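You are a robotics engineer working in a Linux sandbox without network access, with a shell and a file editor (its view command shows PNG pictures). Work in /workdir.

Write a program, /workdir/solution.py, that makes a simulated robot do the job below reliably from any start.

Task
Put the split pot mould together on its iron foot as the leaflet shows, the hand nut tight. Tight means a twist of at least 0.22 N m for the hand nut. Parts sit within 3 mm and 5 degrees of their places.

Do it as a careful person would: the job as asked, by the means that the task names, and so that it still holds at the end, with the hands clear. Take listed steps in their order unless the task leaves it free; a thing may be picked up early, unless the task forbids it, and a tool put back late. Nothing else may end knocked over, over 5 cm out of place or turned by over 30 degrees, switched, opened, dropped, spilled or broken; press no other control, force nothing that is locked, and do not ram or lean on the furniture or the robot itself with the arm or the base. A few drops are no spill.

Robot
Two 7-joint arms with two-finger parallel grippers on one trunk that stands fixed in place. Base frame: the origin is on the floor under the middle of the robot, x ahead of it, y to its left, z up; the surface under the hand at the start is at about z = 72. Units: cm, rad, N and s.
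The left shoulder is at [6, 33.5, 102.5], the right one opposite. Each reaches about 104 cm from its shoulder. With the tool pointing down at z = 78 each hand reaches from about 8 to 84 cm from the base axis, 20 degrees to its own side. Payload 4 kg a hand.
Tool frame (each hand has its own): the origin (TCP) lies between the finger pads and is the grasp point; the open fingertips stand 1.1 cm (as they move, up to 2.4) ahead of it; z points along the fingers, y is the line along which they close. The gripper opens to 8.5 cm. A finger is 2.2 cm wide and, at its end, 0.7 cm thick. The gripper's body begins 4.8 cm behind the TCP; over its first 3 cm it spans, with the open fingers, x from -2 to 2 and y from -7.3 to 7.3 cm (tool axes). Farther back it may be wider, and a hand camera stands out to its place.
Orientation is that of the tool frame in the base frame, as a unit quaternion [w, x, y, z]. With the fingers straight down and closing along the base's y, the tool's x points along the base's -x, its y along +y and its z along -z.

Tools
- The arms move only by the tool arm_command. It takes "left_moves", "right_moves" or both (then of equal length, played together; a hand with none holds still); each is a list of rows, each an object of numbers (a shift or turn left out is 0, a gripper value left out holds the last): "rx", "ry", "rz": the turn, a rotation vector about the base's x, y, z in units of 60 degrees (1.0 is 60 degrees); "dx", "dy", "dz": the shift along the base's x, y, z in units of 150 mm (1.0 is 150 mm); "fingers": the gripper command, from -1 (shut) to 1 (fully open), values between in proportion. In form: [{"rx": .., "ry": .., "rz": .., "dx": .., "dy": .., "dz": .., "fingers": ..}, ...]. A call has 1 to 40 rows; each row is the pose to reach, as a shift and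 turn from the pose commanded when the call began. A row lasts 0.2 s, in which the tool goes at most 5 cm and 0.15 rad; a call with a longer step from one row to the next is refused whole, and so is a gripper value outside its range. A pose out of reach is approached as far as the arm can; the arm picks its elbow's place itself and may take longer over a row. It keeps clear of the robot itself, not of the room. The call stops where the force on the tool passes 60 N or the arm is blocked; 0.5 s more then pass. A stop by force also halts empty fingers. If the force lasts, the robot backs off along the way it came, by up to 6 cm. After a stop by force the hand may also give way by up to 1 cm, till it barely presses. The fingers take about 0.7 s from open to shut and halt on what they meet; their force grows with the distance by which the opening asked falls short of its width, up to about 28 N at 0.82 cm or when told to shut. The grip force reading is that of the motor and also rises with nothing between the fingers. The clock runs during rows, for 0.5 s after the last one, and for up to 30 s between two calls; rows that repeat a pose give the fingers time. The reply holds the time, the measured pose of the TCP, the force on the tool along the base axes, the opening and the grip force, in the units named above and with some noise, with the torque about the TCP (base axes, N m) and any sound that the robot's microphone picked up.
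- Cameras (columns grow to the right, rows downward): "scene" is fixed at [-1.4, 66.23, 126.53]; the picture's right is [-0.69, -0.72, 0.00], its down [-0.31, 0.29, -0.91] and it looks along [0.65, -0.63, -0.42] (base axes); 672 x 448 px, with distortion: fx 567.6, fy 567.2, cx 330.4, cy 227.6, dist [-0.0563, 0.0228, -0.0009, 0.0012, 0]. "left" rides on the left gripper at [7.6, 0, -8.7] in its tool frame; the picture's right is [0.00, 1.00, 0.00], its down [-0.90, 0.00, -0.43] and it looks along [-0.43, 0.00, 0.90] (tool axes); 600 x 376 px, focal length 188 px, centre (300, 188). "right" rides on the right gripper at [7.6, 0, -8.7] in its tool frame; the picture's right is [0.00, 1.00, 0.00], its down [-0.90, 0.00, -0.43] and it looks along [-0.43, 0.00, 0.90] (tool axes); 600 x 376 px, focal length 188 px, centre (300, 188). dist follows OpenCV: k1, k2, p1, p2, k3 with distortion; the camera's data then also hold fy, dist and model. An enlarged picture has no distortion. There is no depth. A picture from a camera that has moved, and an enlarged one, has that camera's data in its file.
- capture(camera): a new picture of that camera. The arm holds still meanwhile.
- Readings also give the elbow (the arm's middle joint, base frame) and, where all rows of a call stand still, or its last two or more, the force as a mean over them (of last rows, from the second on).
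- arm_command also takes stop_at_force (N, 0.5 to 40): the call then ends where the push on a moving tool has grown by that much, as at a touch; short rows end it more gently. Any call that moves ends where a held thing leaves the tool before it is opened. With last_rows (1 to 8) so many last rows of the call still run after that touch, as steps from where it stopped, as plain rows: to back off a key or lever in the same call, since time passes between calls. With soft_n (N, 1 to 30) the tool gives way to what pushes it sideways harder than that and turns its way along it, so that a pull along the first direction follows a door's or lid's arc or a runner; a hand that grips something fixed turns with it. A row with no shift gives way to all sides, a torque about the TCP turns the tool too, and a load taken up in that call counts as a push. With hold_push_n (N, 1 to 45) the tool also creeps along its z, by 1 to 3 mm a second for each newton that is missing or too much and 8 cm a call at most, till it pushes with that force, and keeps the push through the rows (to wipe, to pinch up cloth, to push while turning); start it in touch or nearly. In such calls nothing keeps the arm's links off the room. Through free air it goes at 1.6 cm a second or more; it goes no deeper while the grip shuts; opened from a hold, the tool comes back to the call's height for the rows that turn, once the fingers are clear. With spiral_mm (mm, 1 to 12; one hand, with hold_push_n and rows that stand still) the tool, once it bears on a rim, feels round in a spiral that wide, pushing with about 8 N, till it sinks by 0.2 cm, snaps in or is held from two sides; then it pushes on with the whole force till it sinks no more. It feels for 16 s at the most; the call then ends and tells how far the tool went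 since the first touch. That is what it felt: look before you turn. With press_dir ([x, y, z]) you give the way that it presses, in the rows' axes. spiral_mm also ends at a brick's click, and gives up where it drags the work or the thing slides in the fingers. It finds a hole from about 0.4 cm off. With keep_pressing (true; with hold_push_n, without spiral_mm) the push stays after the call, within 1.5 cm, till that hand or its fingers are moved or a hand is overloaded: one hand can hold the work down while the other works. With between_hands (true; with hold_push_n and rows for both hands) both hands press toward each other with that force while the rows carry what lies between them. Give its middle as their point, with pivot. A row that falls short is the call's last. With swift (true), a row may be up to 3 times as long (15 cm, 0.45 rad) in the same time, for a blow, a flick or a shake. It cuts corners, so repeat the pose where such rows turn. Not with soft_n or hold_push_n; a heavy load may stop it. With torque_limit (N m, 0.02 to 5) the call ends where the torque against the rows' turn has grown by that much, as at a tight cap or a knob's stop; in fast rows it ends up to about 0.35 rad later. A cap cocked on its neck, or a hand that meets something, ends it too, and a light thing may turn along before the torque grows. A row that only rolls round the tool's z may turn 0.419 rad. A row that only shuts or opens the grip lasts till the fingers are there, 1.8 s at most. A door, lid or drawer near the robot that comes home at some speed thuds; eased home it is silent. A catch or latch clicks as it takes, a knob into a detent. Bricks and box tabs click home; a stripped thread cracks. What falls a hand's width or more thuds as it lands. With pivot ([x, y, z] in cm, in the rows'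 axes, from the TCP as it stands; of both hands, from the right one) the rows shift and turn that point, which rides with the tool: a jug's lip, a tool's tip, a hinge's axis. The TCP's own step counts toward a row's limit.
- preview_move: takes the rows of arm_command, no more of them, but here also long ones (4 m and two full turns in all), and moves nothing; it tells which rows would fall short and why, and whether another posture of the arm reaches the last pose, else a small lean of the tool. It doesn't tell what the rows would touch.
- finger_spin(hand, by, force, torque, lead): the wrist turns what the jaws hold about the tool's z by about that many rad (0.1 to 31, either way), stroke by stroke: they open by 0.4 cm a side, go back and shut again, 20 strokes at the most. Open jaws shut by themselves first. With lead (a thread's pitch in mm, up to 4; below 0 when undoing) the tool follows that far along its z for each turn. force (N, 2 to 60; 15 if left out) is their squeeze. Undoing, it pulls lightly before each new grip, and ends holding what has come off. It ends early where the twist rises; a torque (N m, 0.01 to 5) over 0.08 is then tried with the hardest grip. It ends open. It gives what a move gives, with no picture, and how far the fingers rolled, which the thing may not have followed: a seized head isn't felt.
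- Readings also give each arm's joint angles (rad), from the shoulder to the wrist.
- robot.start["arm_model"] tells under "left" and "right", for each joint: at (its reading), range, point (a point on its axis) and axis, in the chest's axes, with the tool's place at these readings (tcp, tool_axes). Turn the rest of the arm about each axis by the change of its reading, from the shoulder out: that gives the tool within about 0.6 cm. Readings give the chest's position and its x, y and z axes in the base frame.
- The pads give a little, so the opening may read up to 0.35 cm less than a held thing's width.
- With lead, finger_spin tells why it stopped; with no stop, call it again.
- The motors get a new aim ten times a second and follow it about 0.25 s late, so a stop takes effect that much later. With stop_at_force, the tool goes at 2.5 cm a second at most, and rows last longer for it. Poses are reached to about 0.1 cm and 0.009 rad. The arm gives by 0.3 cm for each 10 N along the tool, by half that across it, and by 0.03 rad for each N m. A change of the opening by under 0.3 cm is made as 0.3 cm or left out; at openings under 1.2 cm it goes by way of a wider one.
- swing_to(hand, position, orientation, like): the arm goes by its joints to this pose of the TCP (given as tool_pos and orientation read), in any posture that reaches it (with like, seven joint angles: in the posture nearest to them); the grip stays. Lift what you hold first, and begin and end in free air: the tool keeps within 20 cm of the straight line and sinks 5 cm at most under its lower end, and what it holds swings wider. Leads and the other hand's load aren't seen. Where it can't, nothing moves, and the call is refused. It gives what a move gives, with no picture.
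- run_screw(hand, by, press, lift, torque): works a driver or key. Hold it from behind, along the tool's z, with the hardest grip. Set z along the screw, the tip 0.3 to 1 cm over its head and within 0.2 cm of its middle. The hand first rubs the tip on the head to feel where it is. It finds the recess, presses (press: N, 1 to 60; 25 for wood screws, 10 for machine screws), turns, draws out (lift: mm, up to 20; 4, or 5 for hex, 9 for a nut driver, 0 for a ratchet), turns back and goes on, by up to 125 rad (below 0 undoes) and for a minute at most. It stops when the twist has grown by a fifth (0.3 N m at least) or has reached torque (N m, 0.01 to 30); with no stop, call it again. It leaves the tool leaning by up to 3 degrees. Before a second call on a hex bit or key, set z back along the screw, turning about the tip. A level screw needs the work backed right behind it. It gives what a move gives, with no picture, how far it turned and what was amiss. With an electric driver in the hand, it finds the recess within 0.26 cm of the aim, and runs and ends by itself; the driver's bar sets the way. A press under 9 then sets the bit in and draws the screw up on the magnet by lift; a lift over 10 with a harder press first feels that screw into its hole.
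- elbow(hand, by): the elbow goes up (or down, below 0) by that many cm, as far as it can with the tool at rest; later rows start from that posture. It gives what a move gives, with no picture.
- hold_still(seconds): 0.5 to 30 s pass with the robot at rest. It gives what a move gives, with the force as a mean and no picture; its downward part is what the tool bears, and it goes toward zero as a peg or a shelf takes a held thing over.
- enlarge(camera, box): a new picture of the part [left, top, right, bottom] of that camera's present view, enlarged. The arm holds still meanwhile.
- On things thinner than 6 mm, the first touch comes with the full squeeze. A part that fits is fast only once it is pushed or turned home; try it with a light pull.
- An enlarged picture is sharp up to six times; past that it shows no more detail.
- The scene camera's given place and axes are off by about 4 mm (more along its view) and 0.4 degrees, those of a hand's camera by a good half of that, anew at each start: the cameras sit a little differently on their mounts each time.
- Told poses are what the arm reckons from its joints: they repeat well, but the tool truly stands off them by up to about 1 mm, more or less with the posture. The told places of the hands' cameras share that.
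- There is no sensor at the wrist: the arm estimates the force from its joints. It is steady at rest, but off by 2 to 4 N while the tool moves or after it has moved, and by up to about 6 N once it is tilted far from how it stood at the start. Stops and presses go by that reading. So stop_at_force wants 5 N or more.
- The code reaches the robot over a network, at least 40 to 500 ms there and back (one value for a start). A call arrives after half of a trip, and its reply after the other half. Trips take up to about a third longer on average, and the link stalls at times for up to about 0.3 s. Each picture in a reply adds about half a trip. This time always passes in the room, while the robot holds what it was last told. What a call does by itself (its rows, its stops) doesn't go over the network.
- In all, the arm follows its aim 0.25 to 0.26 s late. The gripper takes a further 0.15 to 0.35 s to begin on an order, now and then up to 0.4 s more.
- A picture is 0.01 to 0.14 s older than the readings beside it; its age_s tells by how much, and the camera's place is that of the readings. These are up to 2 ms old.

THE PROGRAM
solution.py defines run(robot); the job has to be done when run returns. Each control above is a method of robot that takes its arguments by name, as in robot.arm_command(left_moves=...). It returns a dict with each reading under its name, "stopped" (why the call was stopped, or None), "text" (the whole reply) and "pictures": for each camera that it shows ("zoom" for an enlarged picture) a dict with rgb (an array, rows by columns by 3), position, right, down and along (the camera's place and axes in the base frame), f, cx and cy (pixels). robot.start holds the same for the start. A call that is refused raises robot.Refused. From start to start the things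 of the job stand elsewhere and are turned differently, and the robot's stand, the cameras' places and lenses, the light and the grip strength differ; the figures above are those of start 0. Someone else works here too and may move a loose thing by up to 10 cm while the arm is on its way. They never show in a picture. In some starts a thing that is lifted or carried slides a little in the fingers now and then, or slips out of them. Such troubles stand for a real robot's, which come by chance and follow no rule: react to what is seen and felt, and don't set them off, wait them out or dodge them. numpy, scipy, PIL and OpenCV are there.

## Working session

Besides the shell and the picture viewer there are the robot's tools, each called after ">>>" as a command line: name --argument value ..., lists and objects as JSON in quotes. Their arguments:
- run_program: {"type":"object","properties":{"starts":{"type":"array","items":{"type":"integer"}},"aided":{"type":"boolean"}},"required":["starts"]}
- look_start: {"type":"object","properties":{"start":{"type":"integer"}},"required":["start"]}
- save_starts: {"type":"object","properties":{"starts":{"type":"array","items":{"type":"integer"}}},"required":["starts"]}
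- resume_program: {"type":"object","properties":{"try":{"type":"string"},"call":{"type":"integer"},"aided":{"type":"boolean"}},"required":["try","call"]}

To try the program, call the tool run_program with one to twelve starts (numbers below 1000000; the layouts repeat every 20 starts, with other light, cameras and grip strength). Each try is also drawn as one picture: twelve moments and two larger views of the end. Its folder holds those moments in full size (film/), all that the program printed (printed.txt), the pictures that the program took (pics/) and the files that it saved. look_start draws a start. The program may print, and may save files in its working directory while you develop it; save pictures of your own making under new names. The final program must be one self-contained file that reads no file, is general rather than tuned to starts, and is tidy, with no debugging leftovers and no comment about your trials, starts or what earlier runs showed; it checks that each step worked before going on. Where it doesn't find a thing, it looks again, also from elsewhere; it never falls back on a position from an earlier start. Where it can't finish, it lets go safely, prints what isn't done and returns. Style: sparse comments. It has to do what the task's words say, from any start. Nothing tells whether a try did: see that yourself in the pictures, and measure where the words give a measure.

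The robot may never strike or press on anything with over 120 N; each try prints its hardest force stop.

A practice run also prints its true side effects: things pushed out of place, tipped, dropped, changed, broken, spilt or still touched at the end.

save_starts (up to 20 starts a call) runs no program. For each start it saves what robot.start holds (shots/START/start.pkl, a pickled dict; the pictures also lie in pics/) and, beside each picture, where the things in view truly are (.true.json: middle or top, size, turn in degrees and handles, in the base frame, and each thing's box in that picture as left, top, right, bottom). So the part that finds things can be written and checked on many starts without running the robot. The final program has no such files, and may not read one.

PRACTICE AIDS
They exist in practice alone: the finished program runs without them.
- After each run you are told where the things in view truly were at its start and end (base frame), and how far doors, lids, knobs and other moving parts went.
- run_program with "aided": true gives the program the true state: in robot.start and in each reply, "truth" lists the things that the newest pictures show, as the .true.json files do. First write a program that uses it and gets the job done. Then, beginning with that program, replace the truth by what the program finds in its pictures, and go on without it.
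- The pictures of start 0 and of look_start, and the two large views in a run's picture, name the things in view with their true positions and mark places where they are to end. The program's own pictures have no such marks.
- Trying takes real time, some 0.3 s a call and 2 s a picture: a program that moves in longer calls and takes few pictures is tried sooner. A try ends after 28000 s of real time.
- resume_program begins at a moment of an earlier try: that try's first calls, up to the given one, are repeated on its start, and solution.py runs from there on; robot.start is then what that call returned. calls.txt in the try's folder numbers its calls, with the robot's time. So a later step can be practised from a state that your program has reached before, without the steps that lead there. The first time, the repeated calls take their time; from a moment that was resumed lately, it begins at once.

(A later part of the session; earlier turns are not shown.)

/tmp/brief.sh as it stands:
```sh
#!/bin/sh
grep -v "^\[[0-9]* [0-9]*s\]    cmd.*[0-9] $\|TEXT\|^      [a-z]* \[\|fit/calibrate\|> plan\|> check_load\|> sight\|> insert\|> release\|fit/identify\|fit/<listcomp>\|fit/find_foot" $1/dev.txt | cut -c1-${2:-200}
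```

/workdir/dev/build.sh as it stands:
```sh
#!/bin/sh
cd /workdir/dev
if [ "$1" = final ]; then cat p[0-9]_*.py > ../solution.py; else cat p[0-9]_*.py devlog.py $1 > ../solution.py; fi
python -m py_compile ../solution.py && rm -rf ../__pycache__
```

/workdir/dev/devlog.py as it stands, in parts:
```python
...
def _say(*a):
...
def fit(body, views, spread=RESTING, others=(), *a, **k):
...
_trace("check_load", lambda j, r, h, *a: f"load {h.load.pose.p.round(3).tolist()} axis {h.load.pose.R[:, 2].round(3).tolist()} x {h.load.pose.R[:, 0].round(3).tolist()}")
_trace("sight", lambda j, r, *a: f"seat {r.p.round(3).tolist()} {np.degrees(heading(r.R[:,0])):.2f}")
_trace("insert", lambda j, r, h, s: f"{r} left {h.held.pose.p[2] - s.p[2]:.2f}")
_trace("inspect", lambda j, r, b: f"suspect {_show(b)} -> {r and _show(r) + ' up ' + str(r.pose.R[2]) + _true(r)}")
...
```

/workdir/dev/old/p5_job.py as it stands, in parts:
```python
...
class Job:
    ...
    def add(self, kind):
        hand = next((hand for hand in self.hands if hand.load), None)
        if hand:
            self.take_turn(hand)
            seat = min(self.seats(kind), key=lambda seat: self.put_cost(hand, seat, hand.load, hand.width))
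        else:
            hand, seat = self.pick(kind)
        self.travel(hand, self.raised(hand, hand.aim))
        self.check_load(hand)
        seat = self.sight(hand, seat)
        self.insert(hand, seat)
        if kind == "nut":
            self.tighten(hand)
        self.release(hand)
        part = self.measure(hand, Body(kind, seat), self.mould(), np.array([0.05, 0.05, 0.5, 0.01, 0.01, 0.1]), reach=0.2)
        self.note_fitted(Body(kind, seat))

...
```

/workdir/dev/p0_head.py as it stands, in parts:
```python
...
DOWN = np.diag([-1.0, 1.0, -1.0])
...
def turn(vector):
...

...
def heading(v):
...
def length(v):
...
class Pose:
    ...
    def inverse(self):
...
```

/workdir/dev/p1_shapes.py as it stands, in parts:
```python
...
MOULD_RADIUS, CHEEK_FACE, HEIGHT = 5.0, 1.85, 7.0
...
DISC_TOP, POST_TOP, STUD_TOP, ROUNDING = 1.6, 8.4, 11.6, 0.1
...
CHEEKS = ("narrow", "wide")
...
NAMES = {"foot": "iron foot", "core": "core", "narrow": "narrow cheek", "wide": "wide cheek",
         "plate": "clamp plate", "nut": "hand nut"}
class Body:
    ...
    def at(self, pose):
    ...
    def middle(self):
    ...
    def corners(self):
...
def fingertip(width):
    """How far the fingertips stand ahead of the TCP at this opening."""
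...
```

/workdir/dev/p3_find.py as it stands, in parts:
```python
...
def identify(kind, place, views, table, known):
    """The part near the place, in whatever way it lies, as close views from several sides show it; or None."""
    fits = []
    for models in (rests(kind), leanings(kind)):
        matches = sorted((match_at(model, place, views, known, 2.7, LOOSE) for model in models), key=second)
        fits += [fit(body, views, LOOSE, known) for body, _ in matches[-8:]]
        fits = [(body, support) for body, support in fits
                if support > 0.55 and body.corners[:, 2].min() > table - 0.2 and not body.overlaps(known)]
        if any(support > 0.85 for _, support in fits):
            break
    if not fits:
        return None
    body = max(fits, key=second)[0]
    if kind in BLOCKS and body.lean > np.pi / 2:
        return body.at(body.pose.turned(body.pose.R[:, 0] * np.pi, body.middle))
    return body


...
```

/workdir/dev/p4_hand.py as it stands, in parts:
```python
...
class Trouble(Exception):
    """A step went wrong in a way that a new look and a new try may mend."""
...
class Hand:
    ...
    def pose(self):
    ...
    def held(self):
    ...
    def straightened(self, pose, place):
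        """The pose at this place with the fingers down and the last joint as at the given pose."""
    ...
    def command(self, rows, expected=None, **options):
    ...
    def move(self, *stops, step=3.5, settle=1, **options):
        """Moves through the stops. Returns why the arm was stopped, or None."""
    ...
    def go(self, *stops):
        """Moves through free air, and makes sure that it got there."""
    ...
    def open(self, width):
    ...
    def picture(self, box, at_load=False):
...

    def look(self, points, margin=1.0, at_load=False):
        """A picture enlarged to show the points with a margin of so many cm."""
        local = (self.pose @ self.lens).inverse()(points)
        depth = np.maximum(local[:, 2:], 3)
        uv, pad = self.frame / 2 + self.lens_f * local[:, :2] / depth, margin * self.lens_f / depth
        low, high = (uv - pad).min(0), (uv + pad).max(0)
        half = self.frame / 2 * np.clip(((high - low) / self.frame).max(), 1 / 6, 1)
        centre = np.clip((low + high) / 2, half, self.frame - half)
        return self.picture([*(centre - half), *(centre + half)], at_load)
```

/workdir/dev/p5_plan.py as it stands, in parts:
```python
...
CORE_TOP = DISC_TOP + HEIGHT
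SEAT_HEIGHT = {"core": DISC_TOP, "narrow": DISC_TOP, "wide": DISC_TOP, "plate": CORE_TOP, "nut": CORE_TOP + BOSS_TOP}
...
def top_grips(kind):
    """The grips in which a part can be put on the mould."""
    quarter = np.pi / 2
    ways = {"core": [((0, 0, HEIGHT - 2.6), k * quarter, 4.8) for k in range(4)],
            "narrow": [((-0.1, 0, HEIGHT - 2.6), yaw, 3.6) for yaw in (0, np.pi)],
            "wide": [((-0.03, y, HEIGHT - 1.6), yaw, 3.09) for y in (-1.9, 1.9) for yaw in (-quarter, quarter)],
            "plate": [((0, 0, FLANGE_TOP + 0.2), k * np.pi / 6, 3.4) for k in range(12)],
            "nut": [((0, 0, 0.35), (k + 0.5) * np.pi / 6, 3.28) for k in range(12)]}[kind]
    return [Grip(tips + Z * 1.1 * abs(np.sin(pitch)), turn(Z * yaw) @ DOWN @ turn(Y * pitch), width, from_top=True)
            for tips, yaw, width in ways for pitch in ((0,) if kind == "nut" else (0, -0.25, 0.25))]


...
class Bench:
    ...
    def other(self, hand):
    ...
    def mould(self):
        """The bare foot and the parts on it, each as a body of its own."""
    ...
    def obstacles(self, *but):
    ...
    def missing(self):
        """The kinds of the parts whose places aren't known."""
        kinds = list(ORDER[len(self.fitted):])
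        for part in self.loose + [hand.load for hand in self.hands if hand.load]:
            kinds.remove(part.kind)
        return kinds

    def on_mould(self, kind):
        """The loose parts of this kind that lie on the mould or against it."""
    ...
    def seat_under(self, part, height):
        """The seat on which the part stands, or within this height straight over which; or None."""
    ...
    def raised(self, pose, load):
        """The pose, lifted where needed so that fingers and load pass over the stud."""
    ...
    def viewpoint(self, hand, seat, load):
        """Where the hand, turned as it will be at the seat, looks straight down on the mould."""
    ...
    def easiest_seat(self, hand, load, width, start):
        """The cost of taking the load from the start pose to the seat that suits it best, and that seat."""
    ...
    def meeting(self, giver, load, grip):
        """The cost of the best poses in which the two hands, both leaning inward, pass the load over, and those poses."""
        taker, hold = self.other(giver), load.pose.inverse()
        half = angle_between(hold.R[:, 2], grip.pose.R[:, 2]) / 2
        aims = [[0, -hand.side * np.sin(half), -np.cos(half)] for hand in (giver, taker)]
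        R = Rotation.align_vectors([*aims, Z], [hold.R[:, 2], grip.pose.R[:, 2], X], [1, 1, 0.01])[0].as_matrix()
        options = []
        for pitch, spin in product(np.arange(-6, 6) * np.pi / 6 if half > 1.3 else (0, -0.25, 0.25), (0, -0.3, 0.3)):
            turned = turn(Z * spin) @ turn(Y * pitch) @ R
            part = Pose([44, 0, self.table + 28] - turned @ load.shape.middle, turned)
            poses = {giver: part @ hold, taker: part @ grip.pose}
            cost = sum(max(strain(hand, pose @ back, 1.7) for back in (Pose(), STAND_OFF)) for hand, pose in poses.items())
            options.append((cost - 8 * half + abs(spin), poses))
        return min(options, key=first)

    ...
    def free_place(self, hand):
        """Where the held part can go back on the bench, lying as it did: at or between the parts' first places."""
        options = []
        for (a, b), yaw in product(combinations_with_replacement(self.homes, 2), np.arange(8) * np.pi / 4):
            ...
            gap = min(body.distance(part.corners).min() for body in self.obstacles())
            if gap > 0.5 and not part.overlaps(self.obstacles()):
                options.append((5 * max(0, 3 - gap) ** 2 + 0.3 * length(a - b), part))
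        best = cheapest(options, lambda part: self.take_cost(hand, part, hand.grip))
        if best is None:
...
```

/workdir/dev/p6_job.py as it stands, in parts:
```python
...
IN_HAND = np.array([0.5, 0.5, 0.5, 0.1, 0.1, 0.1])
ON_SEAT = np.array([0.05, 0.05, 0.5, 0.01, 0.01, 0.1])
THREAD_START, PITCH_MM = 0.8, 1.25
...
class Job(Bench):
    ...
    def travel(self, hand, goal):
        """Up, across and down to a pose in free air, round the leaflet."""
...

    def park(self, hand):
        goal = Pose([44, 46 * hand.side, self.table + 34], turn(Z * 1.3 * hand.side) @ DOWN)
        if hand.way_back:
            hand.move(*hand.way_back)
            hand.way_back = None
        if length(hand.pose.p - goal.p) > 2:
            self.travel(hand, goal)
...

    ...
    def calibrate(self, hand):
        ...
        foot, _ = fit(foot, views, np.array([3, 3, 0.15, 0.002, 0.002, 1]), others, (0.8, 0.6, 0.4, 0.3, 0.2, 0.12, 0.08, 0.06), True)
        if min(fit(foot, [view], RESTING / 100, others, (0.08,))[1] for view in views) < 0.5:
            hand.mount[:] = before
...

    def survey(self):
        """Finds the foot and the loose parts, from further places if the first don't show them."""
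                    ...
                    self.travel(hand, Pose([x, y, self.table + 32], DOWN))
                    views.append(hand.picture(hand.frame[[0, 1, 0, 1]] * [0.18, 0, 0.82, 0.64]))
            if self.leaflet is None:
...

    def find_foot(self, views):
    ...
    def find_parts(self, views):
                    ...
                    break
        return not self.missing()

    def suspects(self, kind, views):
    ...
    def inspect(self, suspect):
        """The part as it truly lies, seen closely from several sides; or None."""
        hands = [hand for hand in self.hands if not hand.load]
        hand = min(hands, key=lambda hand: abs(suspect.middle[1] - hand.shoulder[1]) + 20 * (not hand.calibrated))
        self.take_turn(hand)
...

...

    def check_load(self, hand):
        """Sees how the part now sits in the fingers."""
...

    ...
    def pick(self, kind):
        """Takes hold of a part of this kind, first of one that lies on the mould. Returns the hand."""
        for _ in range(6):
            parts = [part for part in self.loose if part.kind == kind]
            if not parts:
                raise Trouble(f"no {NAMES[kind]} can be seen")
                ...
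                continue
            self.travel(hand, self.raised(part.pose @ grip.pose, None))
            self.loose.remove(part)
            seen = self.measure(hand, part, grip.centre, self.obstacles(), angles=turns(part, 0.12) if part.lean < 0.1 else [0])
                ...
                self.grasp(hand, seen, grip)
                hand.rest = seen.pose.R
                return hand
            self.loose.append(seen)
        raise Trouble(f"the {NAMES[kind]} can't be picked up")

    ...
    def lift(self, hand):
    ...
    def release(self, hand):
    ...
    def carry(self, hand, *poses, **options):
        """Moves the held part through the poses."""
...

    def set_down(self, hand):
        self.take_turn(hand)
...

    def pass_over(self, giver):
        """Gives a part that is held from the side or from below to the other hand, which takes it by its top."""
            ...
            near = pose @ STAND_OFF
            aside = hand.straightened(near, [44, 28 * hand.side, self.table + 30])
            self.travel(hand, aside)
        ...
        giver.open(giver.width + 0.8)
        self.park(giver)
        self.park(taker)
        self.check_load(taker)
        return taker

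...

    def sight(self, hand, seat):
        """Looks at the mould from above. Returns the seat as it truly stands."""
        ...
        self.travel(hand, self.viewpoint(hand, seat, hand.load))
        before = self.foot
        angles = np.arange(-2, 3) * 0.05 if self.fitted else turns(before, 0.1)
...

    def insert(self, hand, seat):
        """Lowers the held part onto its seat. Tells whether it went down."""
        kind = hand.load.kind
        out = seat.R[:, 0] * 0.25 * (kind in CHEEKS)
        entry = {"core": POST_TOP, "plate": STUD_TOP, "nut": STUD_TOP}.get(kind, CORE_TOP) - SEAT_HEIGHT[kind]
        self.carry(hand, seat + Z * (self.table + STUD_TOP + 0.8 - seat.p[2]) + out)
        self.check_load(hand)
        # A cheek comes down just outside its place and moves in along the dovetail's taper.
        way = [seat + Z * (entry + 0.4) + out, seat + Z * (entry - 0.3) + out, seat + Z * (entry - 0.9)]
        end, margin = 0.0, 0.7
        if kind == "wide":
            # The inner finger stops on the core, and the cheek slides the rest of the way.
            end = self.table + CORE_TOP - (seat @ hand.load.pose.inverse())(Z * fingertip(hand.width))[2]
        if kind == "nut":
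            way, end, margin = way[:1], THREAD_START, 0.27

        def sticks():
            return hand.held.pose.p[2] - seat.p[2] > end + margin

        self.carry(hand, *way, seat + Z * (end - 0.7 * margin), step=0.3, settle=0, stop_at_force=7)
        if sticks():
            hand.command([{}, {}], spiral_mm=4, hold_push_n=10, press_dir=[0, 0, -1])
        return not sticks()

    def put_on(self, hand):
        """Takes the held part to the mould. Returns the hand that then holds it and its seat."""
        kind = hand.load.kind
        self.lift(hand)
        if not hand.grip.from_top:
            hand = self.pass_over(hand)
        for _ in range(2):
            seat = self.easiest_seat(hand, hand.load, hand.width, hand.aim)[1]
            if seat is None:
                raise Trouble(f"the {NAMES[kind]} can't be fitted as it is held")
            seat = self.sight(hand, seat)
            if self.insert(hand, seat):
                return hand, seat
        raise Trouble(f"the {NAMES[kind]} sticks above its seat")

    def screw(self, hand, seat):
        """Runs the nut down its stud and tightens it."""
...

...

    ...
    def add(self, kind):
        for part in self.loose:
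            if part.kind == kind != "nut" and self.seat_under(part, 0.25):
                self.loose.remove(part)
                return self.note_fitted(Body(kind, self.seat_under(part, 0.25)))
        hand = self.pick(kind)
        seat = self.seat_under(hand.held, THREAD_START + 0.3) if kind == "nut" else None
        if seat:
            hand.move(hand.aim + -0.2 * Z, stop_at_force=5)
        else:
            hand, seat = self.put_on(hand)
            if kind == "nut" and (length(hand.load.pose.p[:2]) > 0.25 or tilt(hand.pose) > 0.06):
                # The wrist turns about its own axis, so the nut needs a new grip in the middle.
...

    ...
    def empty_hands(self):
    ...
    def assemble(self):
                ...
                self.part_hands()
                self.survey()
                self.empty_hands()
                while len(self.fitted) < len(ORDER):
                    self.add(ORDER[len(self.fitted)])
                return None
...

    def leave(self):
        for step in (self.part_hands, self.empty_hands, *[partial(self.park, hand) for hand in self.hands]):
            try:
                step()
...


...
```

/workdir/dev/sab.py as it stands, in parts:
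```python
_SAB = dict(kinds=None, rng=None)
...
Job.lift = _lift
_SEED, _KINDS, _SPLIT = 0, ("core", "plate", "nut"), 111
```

```bash
cd /workdir/dev && python - <<'E'
def sub(f, a, b):
    s=open(f).read()
    assert s.count(a)==1, (f, a, s.count(a))
    open(f,'w').write(s.replace(a,b))
def between(f, a, b, new):
    s=open(f).read(); i=s.index(a); j=s.index(b,i)
    open(f,'w').write(s[:i]+new+s[j:])
sub('p3_find.py','if support > 0.55 and body.corners','if support > 0.72 and body.corners')
sub('p3_find.py','if any(support > 0.85 for','if any(support > 0.8 for')
sub('p5_plan.py','((-0.03, y, HEIGHT - 1.6), yaw, 3.09)','((-0.03, y, HEIGHT - 2.0), yaw, 3.09)')
sub('p5_plan.py','''        options = []
        for pitch, spin in product(''','''        centre = [np.clip(np.mean(self.homes, axis=0)[0], 42, 56), 0, self.table + 28]
        options = []
        for pitch, spin in product(''')
sub('p5_plan.py','Pose([44, 0, self.table + 28] - turned','Pose(centre - turned')
sub('p5_plan.py','''                options.append((5 * max(0, 3 - gap) ** 2 + 0.3 * length(a - b), part))
''','''                way = length(part.middle - hand.pose.p) + 2 * length(part.middle - self.foot.pose.p)
                options.append((5 * max(0, 3 - gap) ** 2 + 0.05 * way + 2 * (a is not b) + (part.middle[0] < front + 3), part))
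''')
sub('p5_plan.py','''        options = []
        for (a, b), yaw in''','''        options, front = [], min(home[0] for home in self.homes)
        for (a, b), yaw in''')
sub('p4_hand.py','''    def look(self, points,''','''    def overview(self):
        return self.picture(self.frame[[0, 1, 0, 1]] * [0.18, 0, 0.82, 0.64])

    def look(self, points,''')
f='p6_job.py'
sub(f,'views.append(hand.picture(hand.frame[[0, 1, 0, 1]] * [0.18, 0, 0.82, 0.64]))','views.append(hand.overview())')
between(f,'    def park(','        if length(hand.pose.p - goal.p) > 2:','''    def withdraw(self, hand):
        """Takes a hand that leans inward back to its own side, fingers down."""
        if hand.way_back:
            hand.move(*hand.way_back)
            hand.way_back = None

    def park(self, hand):
        goal = Pose([44, 46 * hand.side, self.table + 34], turn(Z * 1.3 * hand.side) @ DOWN)
        self.withdraw(hand)
''')
sub(f,"aside = hand.straightened(near, [44, 28 * hand.side, self.table + 30])","aside = hand.straightened(near, [pose.p[0], 28 * hand.side, self.table + 30])")
sub(f,'''        self.park(giver)
        self.park(taker)
''','''        self.park(giver)
        self.withdraw(taker)
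''')
sub(f,'''            if hand.way_back:
                self.park(hand)
''','''            self.withdraw(hand)
''')
sub(f,'''        hands = [hand for hand in self.hands if not hand.load]
        hand = min(hands, key''','''        hand = min(self.hands, key''')
sub(f,'''    def check_load(self, hand):''','''    def check_mould(self, hand):
        if fit(self.foot, [hand.look(self.foot.corners, 0.4)], FIXED, self.obstacles(self.foot), (0.12, 0.08))[1] < 0.4:
            self.find_foot([hand.overview()])
            raise Trouble("the iron foot isn't where it was seen")

    def check_load(self, hand):''')
sub(f,'ON_SEAT = ','FIXED = np.array([0.03, 0.03, 0.03, 0.002, 0.002, 0.01])\nON_SEAT = ')
sub(f,'RESTING / 100, others, (0.08,))','FIXED, others, (0.08,))')
sub(f,'''first of one that lies on the mould. Returns the hand."""''','''first of one that lies on the mould.

        Returns the hand and, where it could look at it beforehand, the part's seat.
        """''')
sub(f,'''            self.travel(hand, self.raised(part.pose @ grip.pose, None))
''','''            take, seat = part.pose @ grip.pose, None
            if grip.from_top and not self.on_mould(kind):
                seat = self.sight(hand, part.at(grip.pose.inverse()), grip.width, take)
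            self.travel(hand, self.raised(take, None))
''')
sub(f,'''                hand.rest = seen.pose.R
                return hand
''','''                hand.rest = seen.pose.R
                return hand, seat
''')
between(f,'    def set_down(','    def pass_over(','''    def lower(self, hand):
        """Lowers the held part till it touches, and lets it go."""
        if hand.load:
            hand.move(hand.aim + Z * (self.table - 1 - hand.held.corners[:, 2].min()), step=0.4, settle=0, stop_at_force=6)
            self.release(hand)

    def set_down(self, hand):
        self.park(self.other(hand))
        part = self.free_place(hand)
        self.travel(hand, (part.pose + Z * 2) @ hand.load.pose.inverse())
        self.lower(hand)
        self.loose.append(part)

''')
between(f,'    def sight(','        before = self.foot','''    def sight(self, hand, load, width, start):
        """Chooses a seat for the load and looks down on it. Returns the seat as it truly stands, or None."""
        kind, seat = load.kind, self.easiest_seat(hand, load, width, start)[1]
        if seat is None:
            return None
        self.travel(hand, self.viewpoint(hand, seat, load))
''')
between(f,'    def insert(','    def screw(','''    def insert(self, hand, seat):
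        """Lowers the held part onto its seat."""
        kind = hand.load.kind
        out = seat.R[:, 0] * 0.16 * (kind in CHEEKS)
        entry = {"core": POST_TOP, "plate": STUD_TOP, "nut": STUD_TOP}.get(kind, CORE_TOP) - SEAT_HEIGHT[kind]
        self.travel(hand, (seat + Z * (self.table + STUD_TOP + 0.8 - seat.p[2]) + out) @ hand.load.pose.inverse())
        self.check_load(hand)
        self.check_mould(hand)
        # A cheek comes down just outside its place and moves in along the dovetail's taper.
        way = [seat + Z * (entry + 0.4) + out, seat + Z * (entry - 0.2) + out, seat + Z * (entry - 0.6)]
        end, margin = 0.0, 0.7
        if kind == "wide":
            # The inner finger stops on the core, and the cheek slides the rest of the way.
            end = self.table + CORE_TOP - (seat @ hand.load.pose.inverse())(Z * fingertip(hand.width))[2]
        if kind == "nut":
            way, end, margin = way[:1], THREAD_START, 0.27

        def off():
            return seat.inverse()(hand.held.pose.p)

        self.carry(hand, *way, seat + Z * (end - 0.7 * margin), step=0.3, settle=0, stop_at_force=7)
        if kind in CHEEKS and off()[0] > 0.3 and off()[2] < entry - 1:
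            raise Trouble(f"the {NAMES[kind]} missed its dovetail")
        if off()[2] > end + margin:
            hand.command([{}, {}], spiral_mm=4, hold_push_n=10, press_dir=[0, 0, -1])
        if off()[2] > end + margin:
            raise Trouble(f"the {NAMES[kind]} sticks above its seat")

    def put_on(self, hand, seat):
        """Takes the held part to the mould. Returns the hand that then holds it and its seat."""
        self.lift(hand)
        if not hand.grip.from_top:
            hand = self.pass_over(hand)
        seat = seat or self.sight(hand, hand.load, hand.width, hand.aim)
        if seat is None:
            raise Trouble(f"the {NAMES[hand.load.kind]} can't be fitted as it is held")
        self.insert(hand, seat)
        return hand, seat

''')
sub(f,'''        hand = self.pick(kind)
        seat = self.seat_under(hand.held, THREAD_START + 0.3) if kind == "nut" else None
        if seat:
            hand.move(hand.aim + -0.2 * Z, stop_at_force=5)
        else:
            hand, seat = self.put_on(hand)
''','''        hand, seat = self.pick(kind)
        started = kind == "nut" and self.seat_under(hand.held, THREAD_START + 0.3)
        if started:
            seat = started
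            hand.move(hand.aim + -0.2 * Z, stop_at_force=5)
        else:
            hand, seat = self.put_on(hand, seat)
''')
sub(f,'''                self.survey()
                self.empty_hands()
''','''                self.empty_hands()
                self.survey()
''')
sub(f,'''        for step in (self.part_hands, self.empty_hands, *[partial(self.park, hand) for hand in self.hands]):
''','''        steps = [partial(step, hand) for step in (self.lower, self.park) for hand in self.hands]
        for step in (self.part_hands, self.empty_hands, *steps):
''')
sub('p5_plan.py','''        for part in self.loose + [hand.load for hand in self.hands if hand.load]:
''','''        for part in self.loose:
''')
sub('devlog.py','''f"seat {r.p.round(3).tolist()} {np.degrees(heading(r.R[:,0])):.2f}")''','''r and f"seat {r.p.round(3).tolist()} {np.degrees(heading(r.R[:,0])):.2f}")''')
sub('devlog.py','''f"{r} left {h.held.pose.p[2] - s.p[2]:.2f}")''','''f"off {s.inverse()(h.held.pose.p)}")''')
E
grep -n "homes" p*.py; ./build.sh
```

```text
p5_plan.py:99:        self.loose, self.fitted, self.homes = [], [], []
p5_plan.py:207:        centre = [np.clip(np.mean(self.homes, axis=0)[0], 42, 56), 0, self.table + 28]
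p5_plan.py:251:        options, front = [], min(home[0] for home in self.homes)
p5_plan.py:252:        for (a, b), yaw in product(combinations_with_replacement(self.homes, 2), np.arange(8) * np.pi / 4):
p6_job.py:115:        if not self.homes:
p6_job.py:118:            self.homes = [part.middle for part in self.loose]
```

```bash
cd /workdir/dev && python - <<'E'
def sub(f, a, b):
    s=open(f).read()
    assert s.count(a)==1, (f, a, s.count(a))
    open(f,'w').write(s.replace(a,b))
f='p6_job.py'
sub(f,'''            self.homes = [part.middle for part in self.loose]
''','')
sub(f,'''                    break
        return not self.missing()''','''                    break
        self.homes = self.homes or [part.middle for part in self.loose]
        return not self.missing()''')
sub('sab.py','''_SEED, _KINDS, _SPLIT = 0, ("core", "plate", "nut"), 111''','''_put0 = Job.put_on
def _put(self, hand, seat):
    if seat and hand.load.kind == "narrow" and not _SAB.get("moved"):
        _SAB["moved"] = True; _say("SABOTAGE foot")
        move = Pose(self.foot.pose.p + [3, -5, 0], turn(Z * 0.5)) @ Pose(-self.foot.pose.p)
        self.foot, seat = self.foot.at(move @ self.foot.pose), move @ seat
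    return _put0(self, hand, seat)
Job.put_on = _put
_SEED, _KINDS, _SPLIT = 0, ("plate", "nut"), 111''')
E
./build.sh sab.py
```

```text
(no output)
```

>>> run_program --starts '[4,0]' --aided true

```text
start 4: the program ran to its end; ended at 1703 s after 625 calls; force stops 0; side effects: none; picture: runs/018_start4/film.png
truly, at the start (base frame, cm): iron mould foot middle [45.5, -2.5, 77.8], turned -12.0 degrees; dovetailed core middle [32.4, -6.7, 75.5], turned 30.0 degrees; wide mould cheek middle [49.0, 15.8, 75.5], turned 112.0 degrees; wide mould cheek middle [35.4, 36.4, 75.5], turned -42.0 degrees; narrow mould cheek middle [33.5, -15.1, 75.5], turned 8.0 degrees; narrow mould cheek middle [34.0, 1.0, 75.5], turned -33.0 degrees; clamp plate middle [35.2, 14.6, 72.8], turned 106.0 degrees; hand nut middle [58.6, 26.4, 72.8], turned -72.0 degrees; trigger of the sprayer middle [61.2, -35.1, 89.1], turned to -0.0 degrees (shut 0.0, open 20.0); spray head of the water sprayer middle [60.8, -37.3, 83.1], turned -100.0 degrees; water sprayer middle [60.5, -39.0, 79.8], turned -100.0 degrees; small bristle brush middle [62.0, -25.0, 73.7], turned 105.0 degrees; blank plywood tag middle [43.0, 39.0, 72.1], turned -90.0 degrees; leaflet middle [75.3, 21.0, 85.3], turned -89.0 degrees
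truly, at the end (base frame, cm): iron mould foot middle [45.5, -2.5, 77.8], turned -12.0 degrees; dovetailed core middle [45.5, -2.5, 77.1], turned -14.0 degrees; wide mould cheek middle [42.1, -1.7, 77.1], turned 168.0 degrees; wide mould cheek middle [48.8, -3.4, 77.1], turned -14.0 degrees; narrow mould cheek middle [46.3, 0.9, 77.1], turned 78.0 degrees; narrow mould cheek middle [44.7, -5.8, 77.1], turned -104.0 degrees; clamp plate middle [45.4, -2.4, 81.4], turned -162.0 degrees; hand nut middle [33.2, -15.0, 72.8], turned 27.0 degrees; spray head of the water sprayer middle [60.8, -37.3, 83.1], turned -100.0 degrees; trigger of the sprayer middle [61.2, -35.1, 89.1], turned to -0.0 degrees (shut 0.0, open 20.0); rubber stamp middle [39.0, 54.0, 75.9], turned 90.0 degrees; water sprayer middle [60.5, -39.0, 79.8], turned -100.0 degrees; blank plywood tag middle [43.0, 39.0, 72.1], turned -90.0 degrees; ink pad middle [42.9, 67.0, 72.8], turned -90.0 degrees; small bristle brush middle [62.0, -25.0, 73.7], turned 105.0 degrees
truly, parts that move: trigger of the sprayer turns from 0 (shut) to 20 (open) degrees: -0 at the start, -0 to -0 on the way, -0 at the end
Not fitted: hand nut (no hand nut can be seen).

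start 0: the program ran to its end; ended at 490 s after 213 calls; force stops 0; side effects: none; picture: runs/018_start0/film.png
truly, at the start (base frame, cm): iron mould foot middle [45.7, 2.6, 77.8], turned 6.0 degrees; dovetailed core middle [59.7, -8.6, 75.5], turned -58.0 degrees; wide mould cheek middle [67.4, -3.5, 75.5], turned -5.0 degrees; wide mould cheek middle [58.6, 4.4, 75.5], turned 174.0 degrees; narrow mould cheek middle [66.5, 6.9, 75.5], turned -104.0 degrees; narrow mould cheek middle [52.6, -20.2, 75.5], turned -167.0 degrees; clamp plate middle [62.4, 16.2, 72.8], turned -11.0 degrees; hand nut middle [47.6, 23.3, 72.8], turned 43.0 degrees; trigger of the sprayer middle [71.2, -40.1, 89.1], turned to -0.0 degrees (shut 0.0, open 20.0); spray head of the water sprayer middle [70.8, -42.3, 83.1], turned -100.0 degrees; blank plywood tag middle [53.0, 34.0, 72.1], turned -90.0 degrees
truly, at the end (base frame, cm): iron mould foot middle [45.7, 2.6, 77.8], turned 6.0 degrees; dovetailed core middle [45.7, 2.6, 77.1], turned -86.0 degrees; wide mould cheek middle [67.4, -3.5, 75.5], turned -5.0 degrees; wide mould cheek middle [46.8, -1.2, 77.1], turned -76.0 degrees; narrow mould cheek middle [49.2, 3.0, 77.1], turned 8.0 degrees; narrow mould cheek middle [42.3, 2.4, 77.1], turned -177.0 degrees; clamp plate middle [62.4, 16.2, 72.8], turned -11.0 degrees; hand nut middle [47.6, 23.3, 72.8], turned 43.0 degrees; spray head of the water sprayer middle [70.8, -42.3, 83.1], turned -100.0 degrees; rubber stamp middle [49.0, 49.0, 75.9], turned 90.0 degrees; trigger of the sprayer middle [71.2, -40.1, 89.1], turned to -0.0 degrees (shut 0.0, open 20.0); blank plywood tag middle [53.0, 34.0, 72.1], turned -90.0 degrees; ink pad middle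 [53.0, 62.0, 72.8], turned -90.0 degrees; water sprayer middle [70.5, -44.0, 79.8], turned -100.0 degrees
truly, parts that move: trigger of the sprayer turns from 0 (shut) to 20 (open) degrees: -0 at the start, -0 to -0 on the way, -0 at the end
Not fitted: wide cheek, wide cheek, clamp plate, hand nut (neither hand can take the wide cheek).
```

```bash
cd /workdir; /tmp/brief.sh runs/018_start0 200 | grep -v "sighting\|search\|genexpr\|< check_load" | sed -n 1,110p
```

```text
[0 0s] > survey
[11 23s] < survey cpu 12.6 leaflet [74.77 17.79 72.  ] yaw 3.4 lean 0.0
[11 23s] > add core
[11 23s] < plan cpu 0.3 right core [59.91 -8.8  72.  ] yaw 31.1 lean 0.0 top True centre [0.  0.  4.4] z [ 0.  0. -1.] y [-0. -1.  0.] tilt 0.00 wind -0.13 slack 13.7
[11 23s] > calibrate right
[23 59s] < calibrate cpu 0.9 mount [0.119, -0.072, -0.249] [1.5, -1.9, 1.2] table 71.95
[23 59s] < plan cpu 0.0 right core [59.91 -8.8  71.95] yaw 31.1 lean 0.0 top True centre [0.  0.  4.4] z [ 0.  0. -1.] y [-0. -1.  0.] tilt 0.00 wind -0.13 slack 13.7
[25 63s] fit/measure/sight v[10] foot [45.75  2.64 71.94] yaw 96.9 lean 0.1 support 0.97 | true [45.7, 2.6] z[72.0, 83.6] yaw 6.0 tilt 0
[25 63s] < sight cpu 0.1 seat [45.756, 2.645, 73.545] 6.94
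[27 67s] fit/measure/pick v[11] core [59.74 -8.64 71.94] yaw 31.6 lean 0.1 support 0.94 | true [59.7, -8.6] z[72.0, 79.0] yaw -58.0 tilt 0
[27 67s] > grasp right
[34 79s] fit/check_load/g v[12] core [59.66 -8.69 84.84] yaw 31.7 lean 0.3 support 0.94 | true [59.7, -8.7] z[84.8, 91.8] yaw -58.0 tilt 0
[36 83s] fit/check_load/g v[13] core [45.75  2.65 84.41] yaw 6.7 lean 0.2 support 0.91 | true [45.8, 2.6] z[84.4, 91.4] yaw -83.0 tilt 0
[37 83s] fit/check_mould/insert v[14] foot [45.74  2.63 71.93] yaw 96.9 lean 0.0 support 0.90 | true [45.7, 2.6] z[72.0, 83.6] yaw 6.0 tilt 0
[38 93s]    cmd40 r {'stop_at_force': 7} [45.73  2.66 80.14] F [-0.5 -1.2  2.7] M [ 0.3  -0.13 -0.11] w 4.8 j7 -0.506 STOP stopped in row 40 (right hand): the force on the tool changed by as much as w
[38 93s] < insert cpu 0.1 off [-0.04  0.02  0.11]
[41 97s] fit/confirm/add v[15] core [45.74  2.66 73.62] yaw 6.8 lean 0.0 support 0.93 | true [45.8, 2.7] z[73.6, 80.6] yaw -83.0 tilt 0
[41 97s] > add narrow
[41 97s] < plan cpu 0.3 right narrow [ 52.78 -20.22  71.95] yaw -167.3 lean 0.0 top True centre [-0.1  0.   4.4] z [ 0.  0. -1.] y [0. 1. 0.] tilt 0.00 wind -0.30 slack 24.2
[43 100s] fit/measure/sight v[16] foot [45.78  2.63 71.96] yaw 96.8 lean 0.2 support 0.89 | true [45.7, 2.6] z[72.0, 83.6] yaw 6.0 tilt 0
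[44 100s] fit/measure/sight v[17] core [45.79  2.69 73.72] yaw 6.9 lean 0.2 support 0.83 | true [45.8, 2.7] z[73.6, 80.6] yaw -83.0 tilt 0
[44 100s] < sight cpu 0.7 seat [42.387, 2.256, 73.545] -173.14
[46 105s] fit/measure/pick v[18] narrow [ 52.59 -20.18  71.9 ] yaw -166.8 lean 0.1 support 0.97 | true [52.6, -20.2] z[72.0, 79.0] yaw -167.0 tilt 0
[46 105s] > grasp right
[50 113s] SABOTAGE foot
[53 117s] fit/check_load/g v[19] narrow [ 52.51 -20.16  84.71] yaw -167.0 lean 0.6 support 0.92 | true [52.6, -20.1] z[84.8, 91.8] yaw -167.0 tilt 0
[55 120s] fit/check_load/g v[20] narrow [45.85 -4.36 84.35] yaw -144.4 lean 0.3 support 0.93 | true [46.0, -4.3] z[84.4, 91.4] yaw -144.0 tilt 1
[56 120s] fit/check_mould/insert v[21] foot [48.77 -2.35 71.95] yaw 125.4 lean 0.0 support 0.15 | true [45.7, 2.6] z[72.0, 83.6] yaw 6.0 tilt 0
[57 120s] TROUBLE in insert the iron foot isn't where it was seen
[57 120s] TROUBLE in add the iron foot isn't where it was seen
[57 120s] > set_down right
[59 130s]    cmd8 r {'stop_at_force': 6} [60.18 -8.73 78.71] F [ 0.9 -1.3  2.9] M [0.24 0.06 0.  ] w 3.6 j7 -0.108 STOP stopped in row 7 (right hand): the force on the tool changed by as much as was a
[61 134s] > survey
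[71 158s] < survey cpu 0.5 leaflet [74.77 17.79 72.  ] yaw 3.4 lean 0.0
[71 158s] > add narrow
[71 158s] < plan cpu 0.0 right narrow [59.91 -8.8  71.95] yaw -166.8 lean 0.0 top True centre [-0.1  0.   4.4] z [ 0.  0. -1.] y [0. 1. 0.] tilt 0.00 wind -0.44 slack 13.6
[74 166s] fit/measure/sight v[27] foot [45.75  2.63 71.95] yaw 6.8 lean 0.2 support 0.87 | true [45.7, 2.6] z[72.0, 83.6] yaw 6.0 tilt 0
[75 166s] fit/measure/sight v[28] core [45.79  2.67 73.69] yaw -83.1 lean 0.2 support 0.82 | true [45.8, 2.7] z[73.6, 80.6] yaw -83.0 tilt 0
[75 166s] < sight cpu 0.2 seat [42.367, 2.246, 73.545] -173.13
[77 171s] fit/measure/pick v[29] narrow [60.04 -8.79 71.91] yaw -166.6 lean 0.0 support 0.97 | true [60.1, -8.8] z[72.0, 79.0] yaw -167.0 tilt 0
[77 171s] > grasp right
[84 182s] fit/check_load/g v[30] narrow [59.87 -8.83 84.75] yaw -166.5 lean 0.8 support 0.90 | true [60.1, -8.8] z[84.8, 91.8] yaw -167.0 tilt 0
[86 186s] fit/check_load/g v[31] narrow [42.19  2.22 84.39] yaw -173.1 lean 0.5 support 0.92 | true [42.2, 2.2] z[84.4, 91.5] yaw -173.0 tilt 1
[87 186s] fit/check_mould/insert v[32] foot [45.75  2.62 71.93] yaw 6.8 lean 0.2 support 0.90 | true [45.7, 2.6] z[72.0, 83.6] yaw 6.0 tilt 0
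[88 196s]    cmd40 r {'stop_at_force': 7} [42.32  2.24 80.24] F [ 0.  -2.3  1.7] M [ 0.44  0.03 -0.02] w 3.6 j7 -0.604 STOP stopped in row 40 (right hand): the force on the tool changed by as much as 
[88 196s] < insert cpu 0.1 off [0.08 0.01 0.03]
[91 199s] fit/confirm/add v[33] narrow [42.35  2.21 73.69] yaw -173.0 lean 0.2 support 0.91 | true [42.3, 2.2] z[73.6, 80.6] yaw -173.0 tilt 0
[91 199s] > add narrow
[91 199s] < plan cpu 0.1 left narrow [66.65  6.77 71.95] yaw -104.9 lean 0.0 top True centre [-0.1  0.   4.4] z [ 0.  0. -1.] y [-0. -1.  0.] tilt 0.00 wind 1.18 slack 6.9
[92 205s] > calibrate left
[104 230s] < calibrate cpu 1.3 mount [0.273, 0.001, 0.062] [0.1, -1.7, -0.1] table 71.99
[104 230s] < plan cpu 0.0 left narrow [66.65  6.77 71.99] yaw -104.9 lean 0.0 top True centre [-0.1  0.   4.4] z [ 0.  0. -1.] y [-0. -1.  0.] tilt 0.00 wind 1.18 slack 6.9
[106 234s] fit/measure/sight v[40] foot [45.87  2.59 72.  ] yaw 7.1 lean 0.2 support 0.93 | true [45.7, 2.6] z[72.0, 83.6] yaw 6.0 tilt 0
[107 234s] fit/measure/sight v[41] core [45.9   2.62 73.71] yaw -82.9 lean 0.2 support 0.87 | true [45.8, 2.6] z[73.6, 80.6] yaw -83.0 tilt 0
[107 234s] < sight cpu 0.2 seat [49.278, 3.037, 73.594] 7.12
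[109 240s] fit/measure/pick v[42] narrow [66.6   7.   71.93] yaw -104.1 lean 0.1 support 0.97 | true [66.5, 6.9] z[72.0, 79.0] yaw -104.0 tilt 0
[109 240s] > grasp left
[116 252s] fit/check_load/g v[43] narrow [66.57  7.06 84.81] yaw -104.0 lean 0.2 support 0.96 | true [66.5, 7.0] z[84.8, 91.8] yaw -104.0 tilt 0
[118 257s] fit/check_load/g v[44] narrow [49.39  3.02 84.44] yaw 7.8 lean 0.3 support 0.96 | true [49.3, 3.0] z[84.4, 91.4] yaw 7.0 tilt 0
[119 257s] fit/check_mould/insert v[45] foot [45.84  2.62 71.99] yaw 7.3 lean 0.0 support 0.96 | true [45.7, 2.6] z[72.0, 83.6] yaw 6.0 tilt 0
[120 267s]    cmd40 l {'stop_at_force': 7} [49.17  3.06 80.36] F [-1.6  1.3  2.2] M [-0.3  -0.17  0.03] w 3.6 j7 -0.461 STOP stopped in row 40 (left hand): the force on the tool changed by as much as 
[120 267s] < insert cpu 0.1 off [-0.07  0.03  0.06]
[123 270s] fit/confirm/add v[46] narrow [49.26  3.05 73.64] yaw 6.5 lean 0.0 support 0.97 | true [49.2, 3.1] z[73.6, 80.6] yaw 7.0 tilt 0
[123 270s] > add wide
[123 270s] < plan cpu 0.9 left wide [58.75  4.25 71.99] yaw 173.7 lean 0.0 top True centre [-0.03 -1.9   5.  ] z [ 0.  0. -1.] y [1. 0. 0.] tilt 0.00 wind 0.96 slack 13.4
[125 274s] fit/measure/sight v[47] foot [45.87  2.58 72.  ] yaw 7.2 lean 0.3 support 0.85 | true [45.7, 2.6] z[72.0, 83.6] yaw 6.0 tilt 0
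[126 274s] fit/measure/sight v[48] core [45.86  2.63 73.73] yaw -83.4 lean 0.4 support 0.87 | true [45.7, 2.7] z[73.6, 80.6] yaw -83.0 tilt 0
[126 274s] < sight cpu 0.2 seat [46.209, -0.776, 73.594] -83.41
[128 280s] fit/measure/pick v[49] wide [58.67  4.42 72.03] yaw 173.6 lean 0.1 support 0.97 | true [58.6, 4.4] z[72.0, 79.0] yaw 174.0 tilt 0
[128 280s] > grasp left
[135 292s] fit/check_load/g v[50] wide [58.79  5.02 84.69] yaw 172.9 lean 4.6 support 0.71 | true [58.6, 4.2] z[84.2, 92.0] yaw -179.0 tilt 5
[137 297s] fit/check_load/g v[51] wide [46.16 -1.02 84.52] yaw -83.0 lean 2.9 support 0.61 | true [46.6, -0.9] z[84.1, 91.4] yaw -75.0 tilt 2
[138 297s] fit/check_load/g v[52] wide [46.17 -1.02 84.51] yaw -82.9 lean 2.9 support 0.65 | true [46.6, -0.9] z[84.1, 91.4] yaw -75.0 tilt 2
[139 297s] fit/check_mould/insert v[53] foot [45.84  2.61 72.  ] yaw 7.4 lean 0.1 support 0.85 | true [45.7, 2.6] z[72.0, 83.6] yaw 6.0 tilt 0
[140 303s]    cmd34 l {'stop_at_force': 7} [44.08 -1.38 87.82] F [-0.5  0.3  1. ] M [-0.21 -0.04  0.2 ] w 2.96 j7 -0.737 STOP stopped in row 18 (left hand): the force on the tool changed by as much as
[141 309s]    cmd2 l {'spiral_mm': 4, 'hold_push_n': 10, 'press_dir': [0, 0, -1]} [44.17 -1.63 82.48] F [-1.  -0.2  1.2] M [-0.11 -0.07 -0.02] w 2.92 j7 -0.724 STOP stopped in row 2 (left hand): it sa
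[141 309s] < insert cpu 0.3 off [0.52 0.01 1.78]
[144 312s] fit/confirm/add v[54] wide [46.   -0.78 73.72] yaw -83.7 lean 0.1 support 0.31 | true [46.8, -1.2] z[73.6, 80.6] yaw -76.0 tilt 0
[144 312s] TROUBLE in add the wide cheek isn't seen on its seat
[144 312s] > survey
[154 336s] > inspect
[162 354s] < inspect cpu 2.1 suspect wide [46.87 -1.25 73.59] yaw -76.2 lean 0.0 -> wide [46.83 -1.27 73.68] yaw -76.0 lean 0.4 up [ 0.01 -0.    1.  ] | true [46.8, -1.2] z[73.6, 80.6] yaw -76.0 tilt 
[162 354s] < survey cpu 3.7 leaflet [74.77 17.79 72.  ] yaw 3.4 lean 0.0
[162 354s] > add wide
[162 354s] TROUBLE in plan neither hand can take the wide cheek
[162 354s] TROUBLE in add neither hand can take the wide cheek
[162 354s] > survey
[172 382s] < survey cpu 0.4 leaflet [74.77 17.79 72.  ] yaw 3.4 lean 0.0
[172 382s] > add wide
[172 382s] TROUBLE in plan neither hand can take the wide cheek
[172 382s] TROUBLE in add neither hand can take the wide cheek
[172 382s] > survey
[182 408s] < survey cpu 0.4 leaflet [74.77 17.79 72.  ] yaw 3.4 lean 0.0
[182 408s] > add wide
[182 408s] TROUBLE in plan neither hand can take the wide cheek
[182 408s] TROUBLE in add neither hand can take the wide cheek
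[182 408s] > survey
[192 433s] < survey cpu 0.4 leaflet [74.77 17.79 72.  ] yaw 3.4 lean 0.0
[192 433s] > add wide
[192 433s] TROUBLE in plan neither hand can take the wide cheek
[192 433s] TROUBLE in add neither hand can take the wide cheek
[192 433s] > survey
[202 459s] < survey cpu 0.4 leaflet [74.77 17.79 72.  ] yaw 3.4 lean 0.0
[202 459s] > add wide
[202 459s] TROUBLE in plan neither hand can take the wide cheek
[202 459s] TROUBLE in add neither hand can take the wide cheek
[202 459s] > survey
[212 484s] < survey cpu 0.4 leaflet [74.77 17.79 72.  ] yaw 3.4 lean 0.0
[212 484s] > add wide
[212 484s] TROUBLE in plan neither hand can take the wide cheek
```

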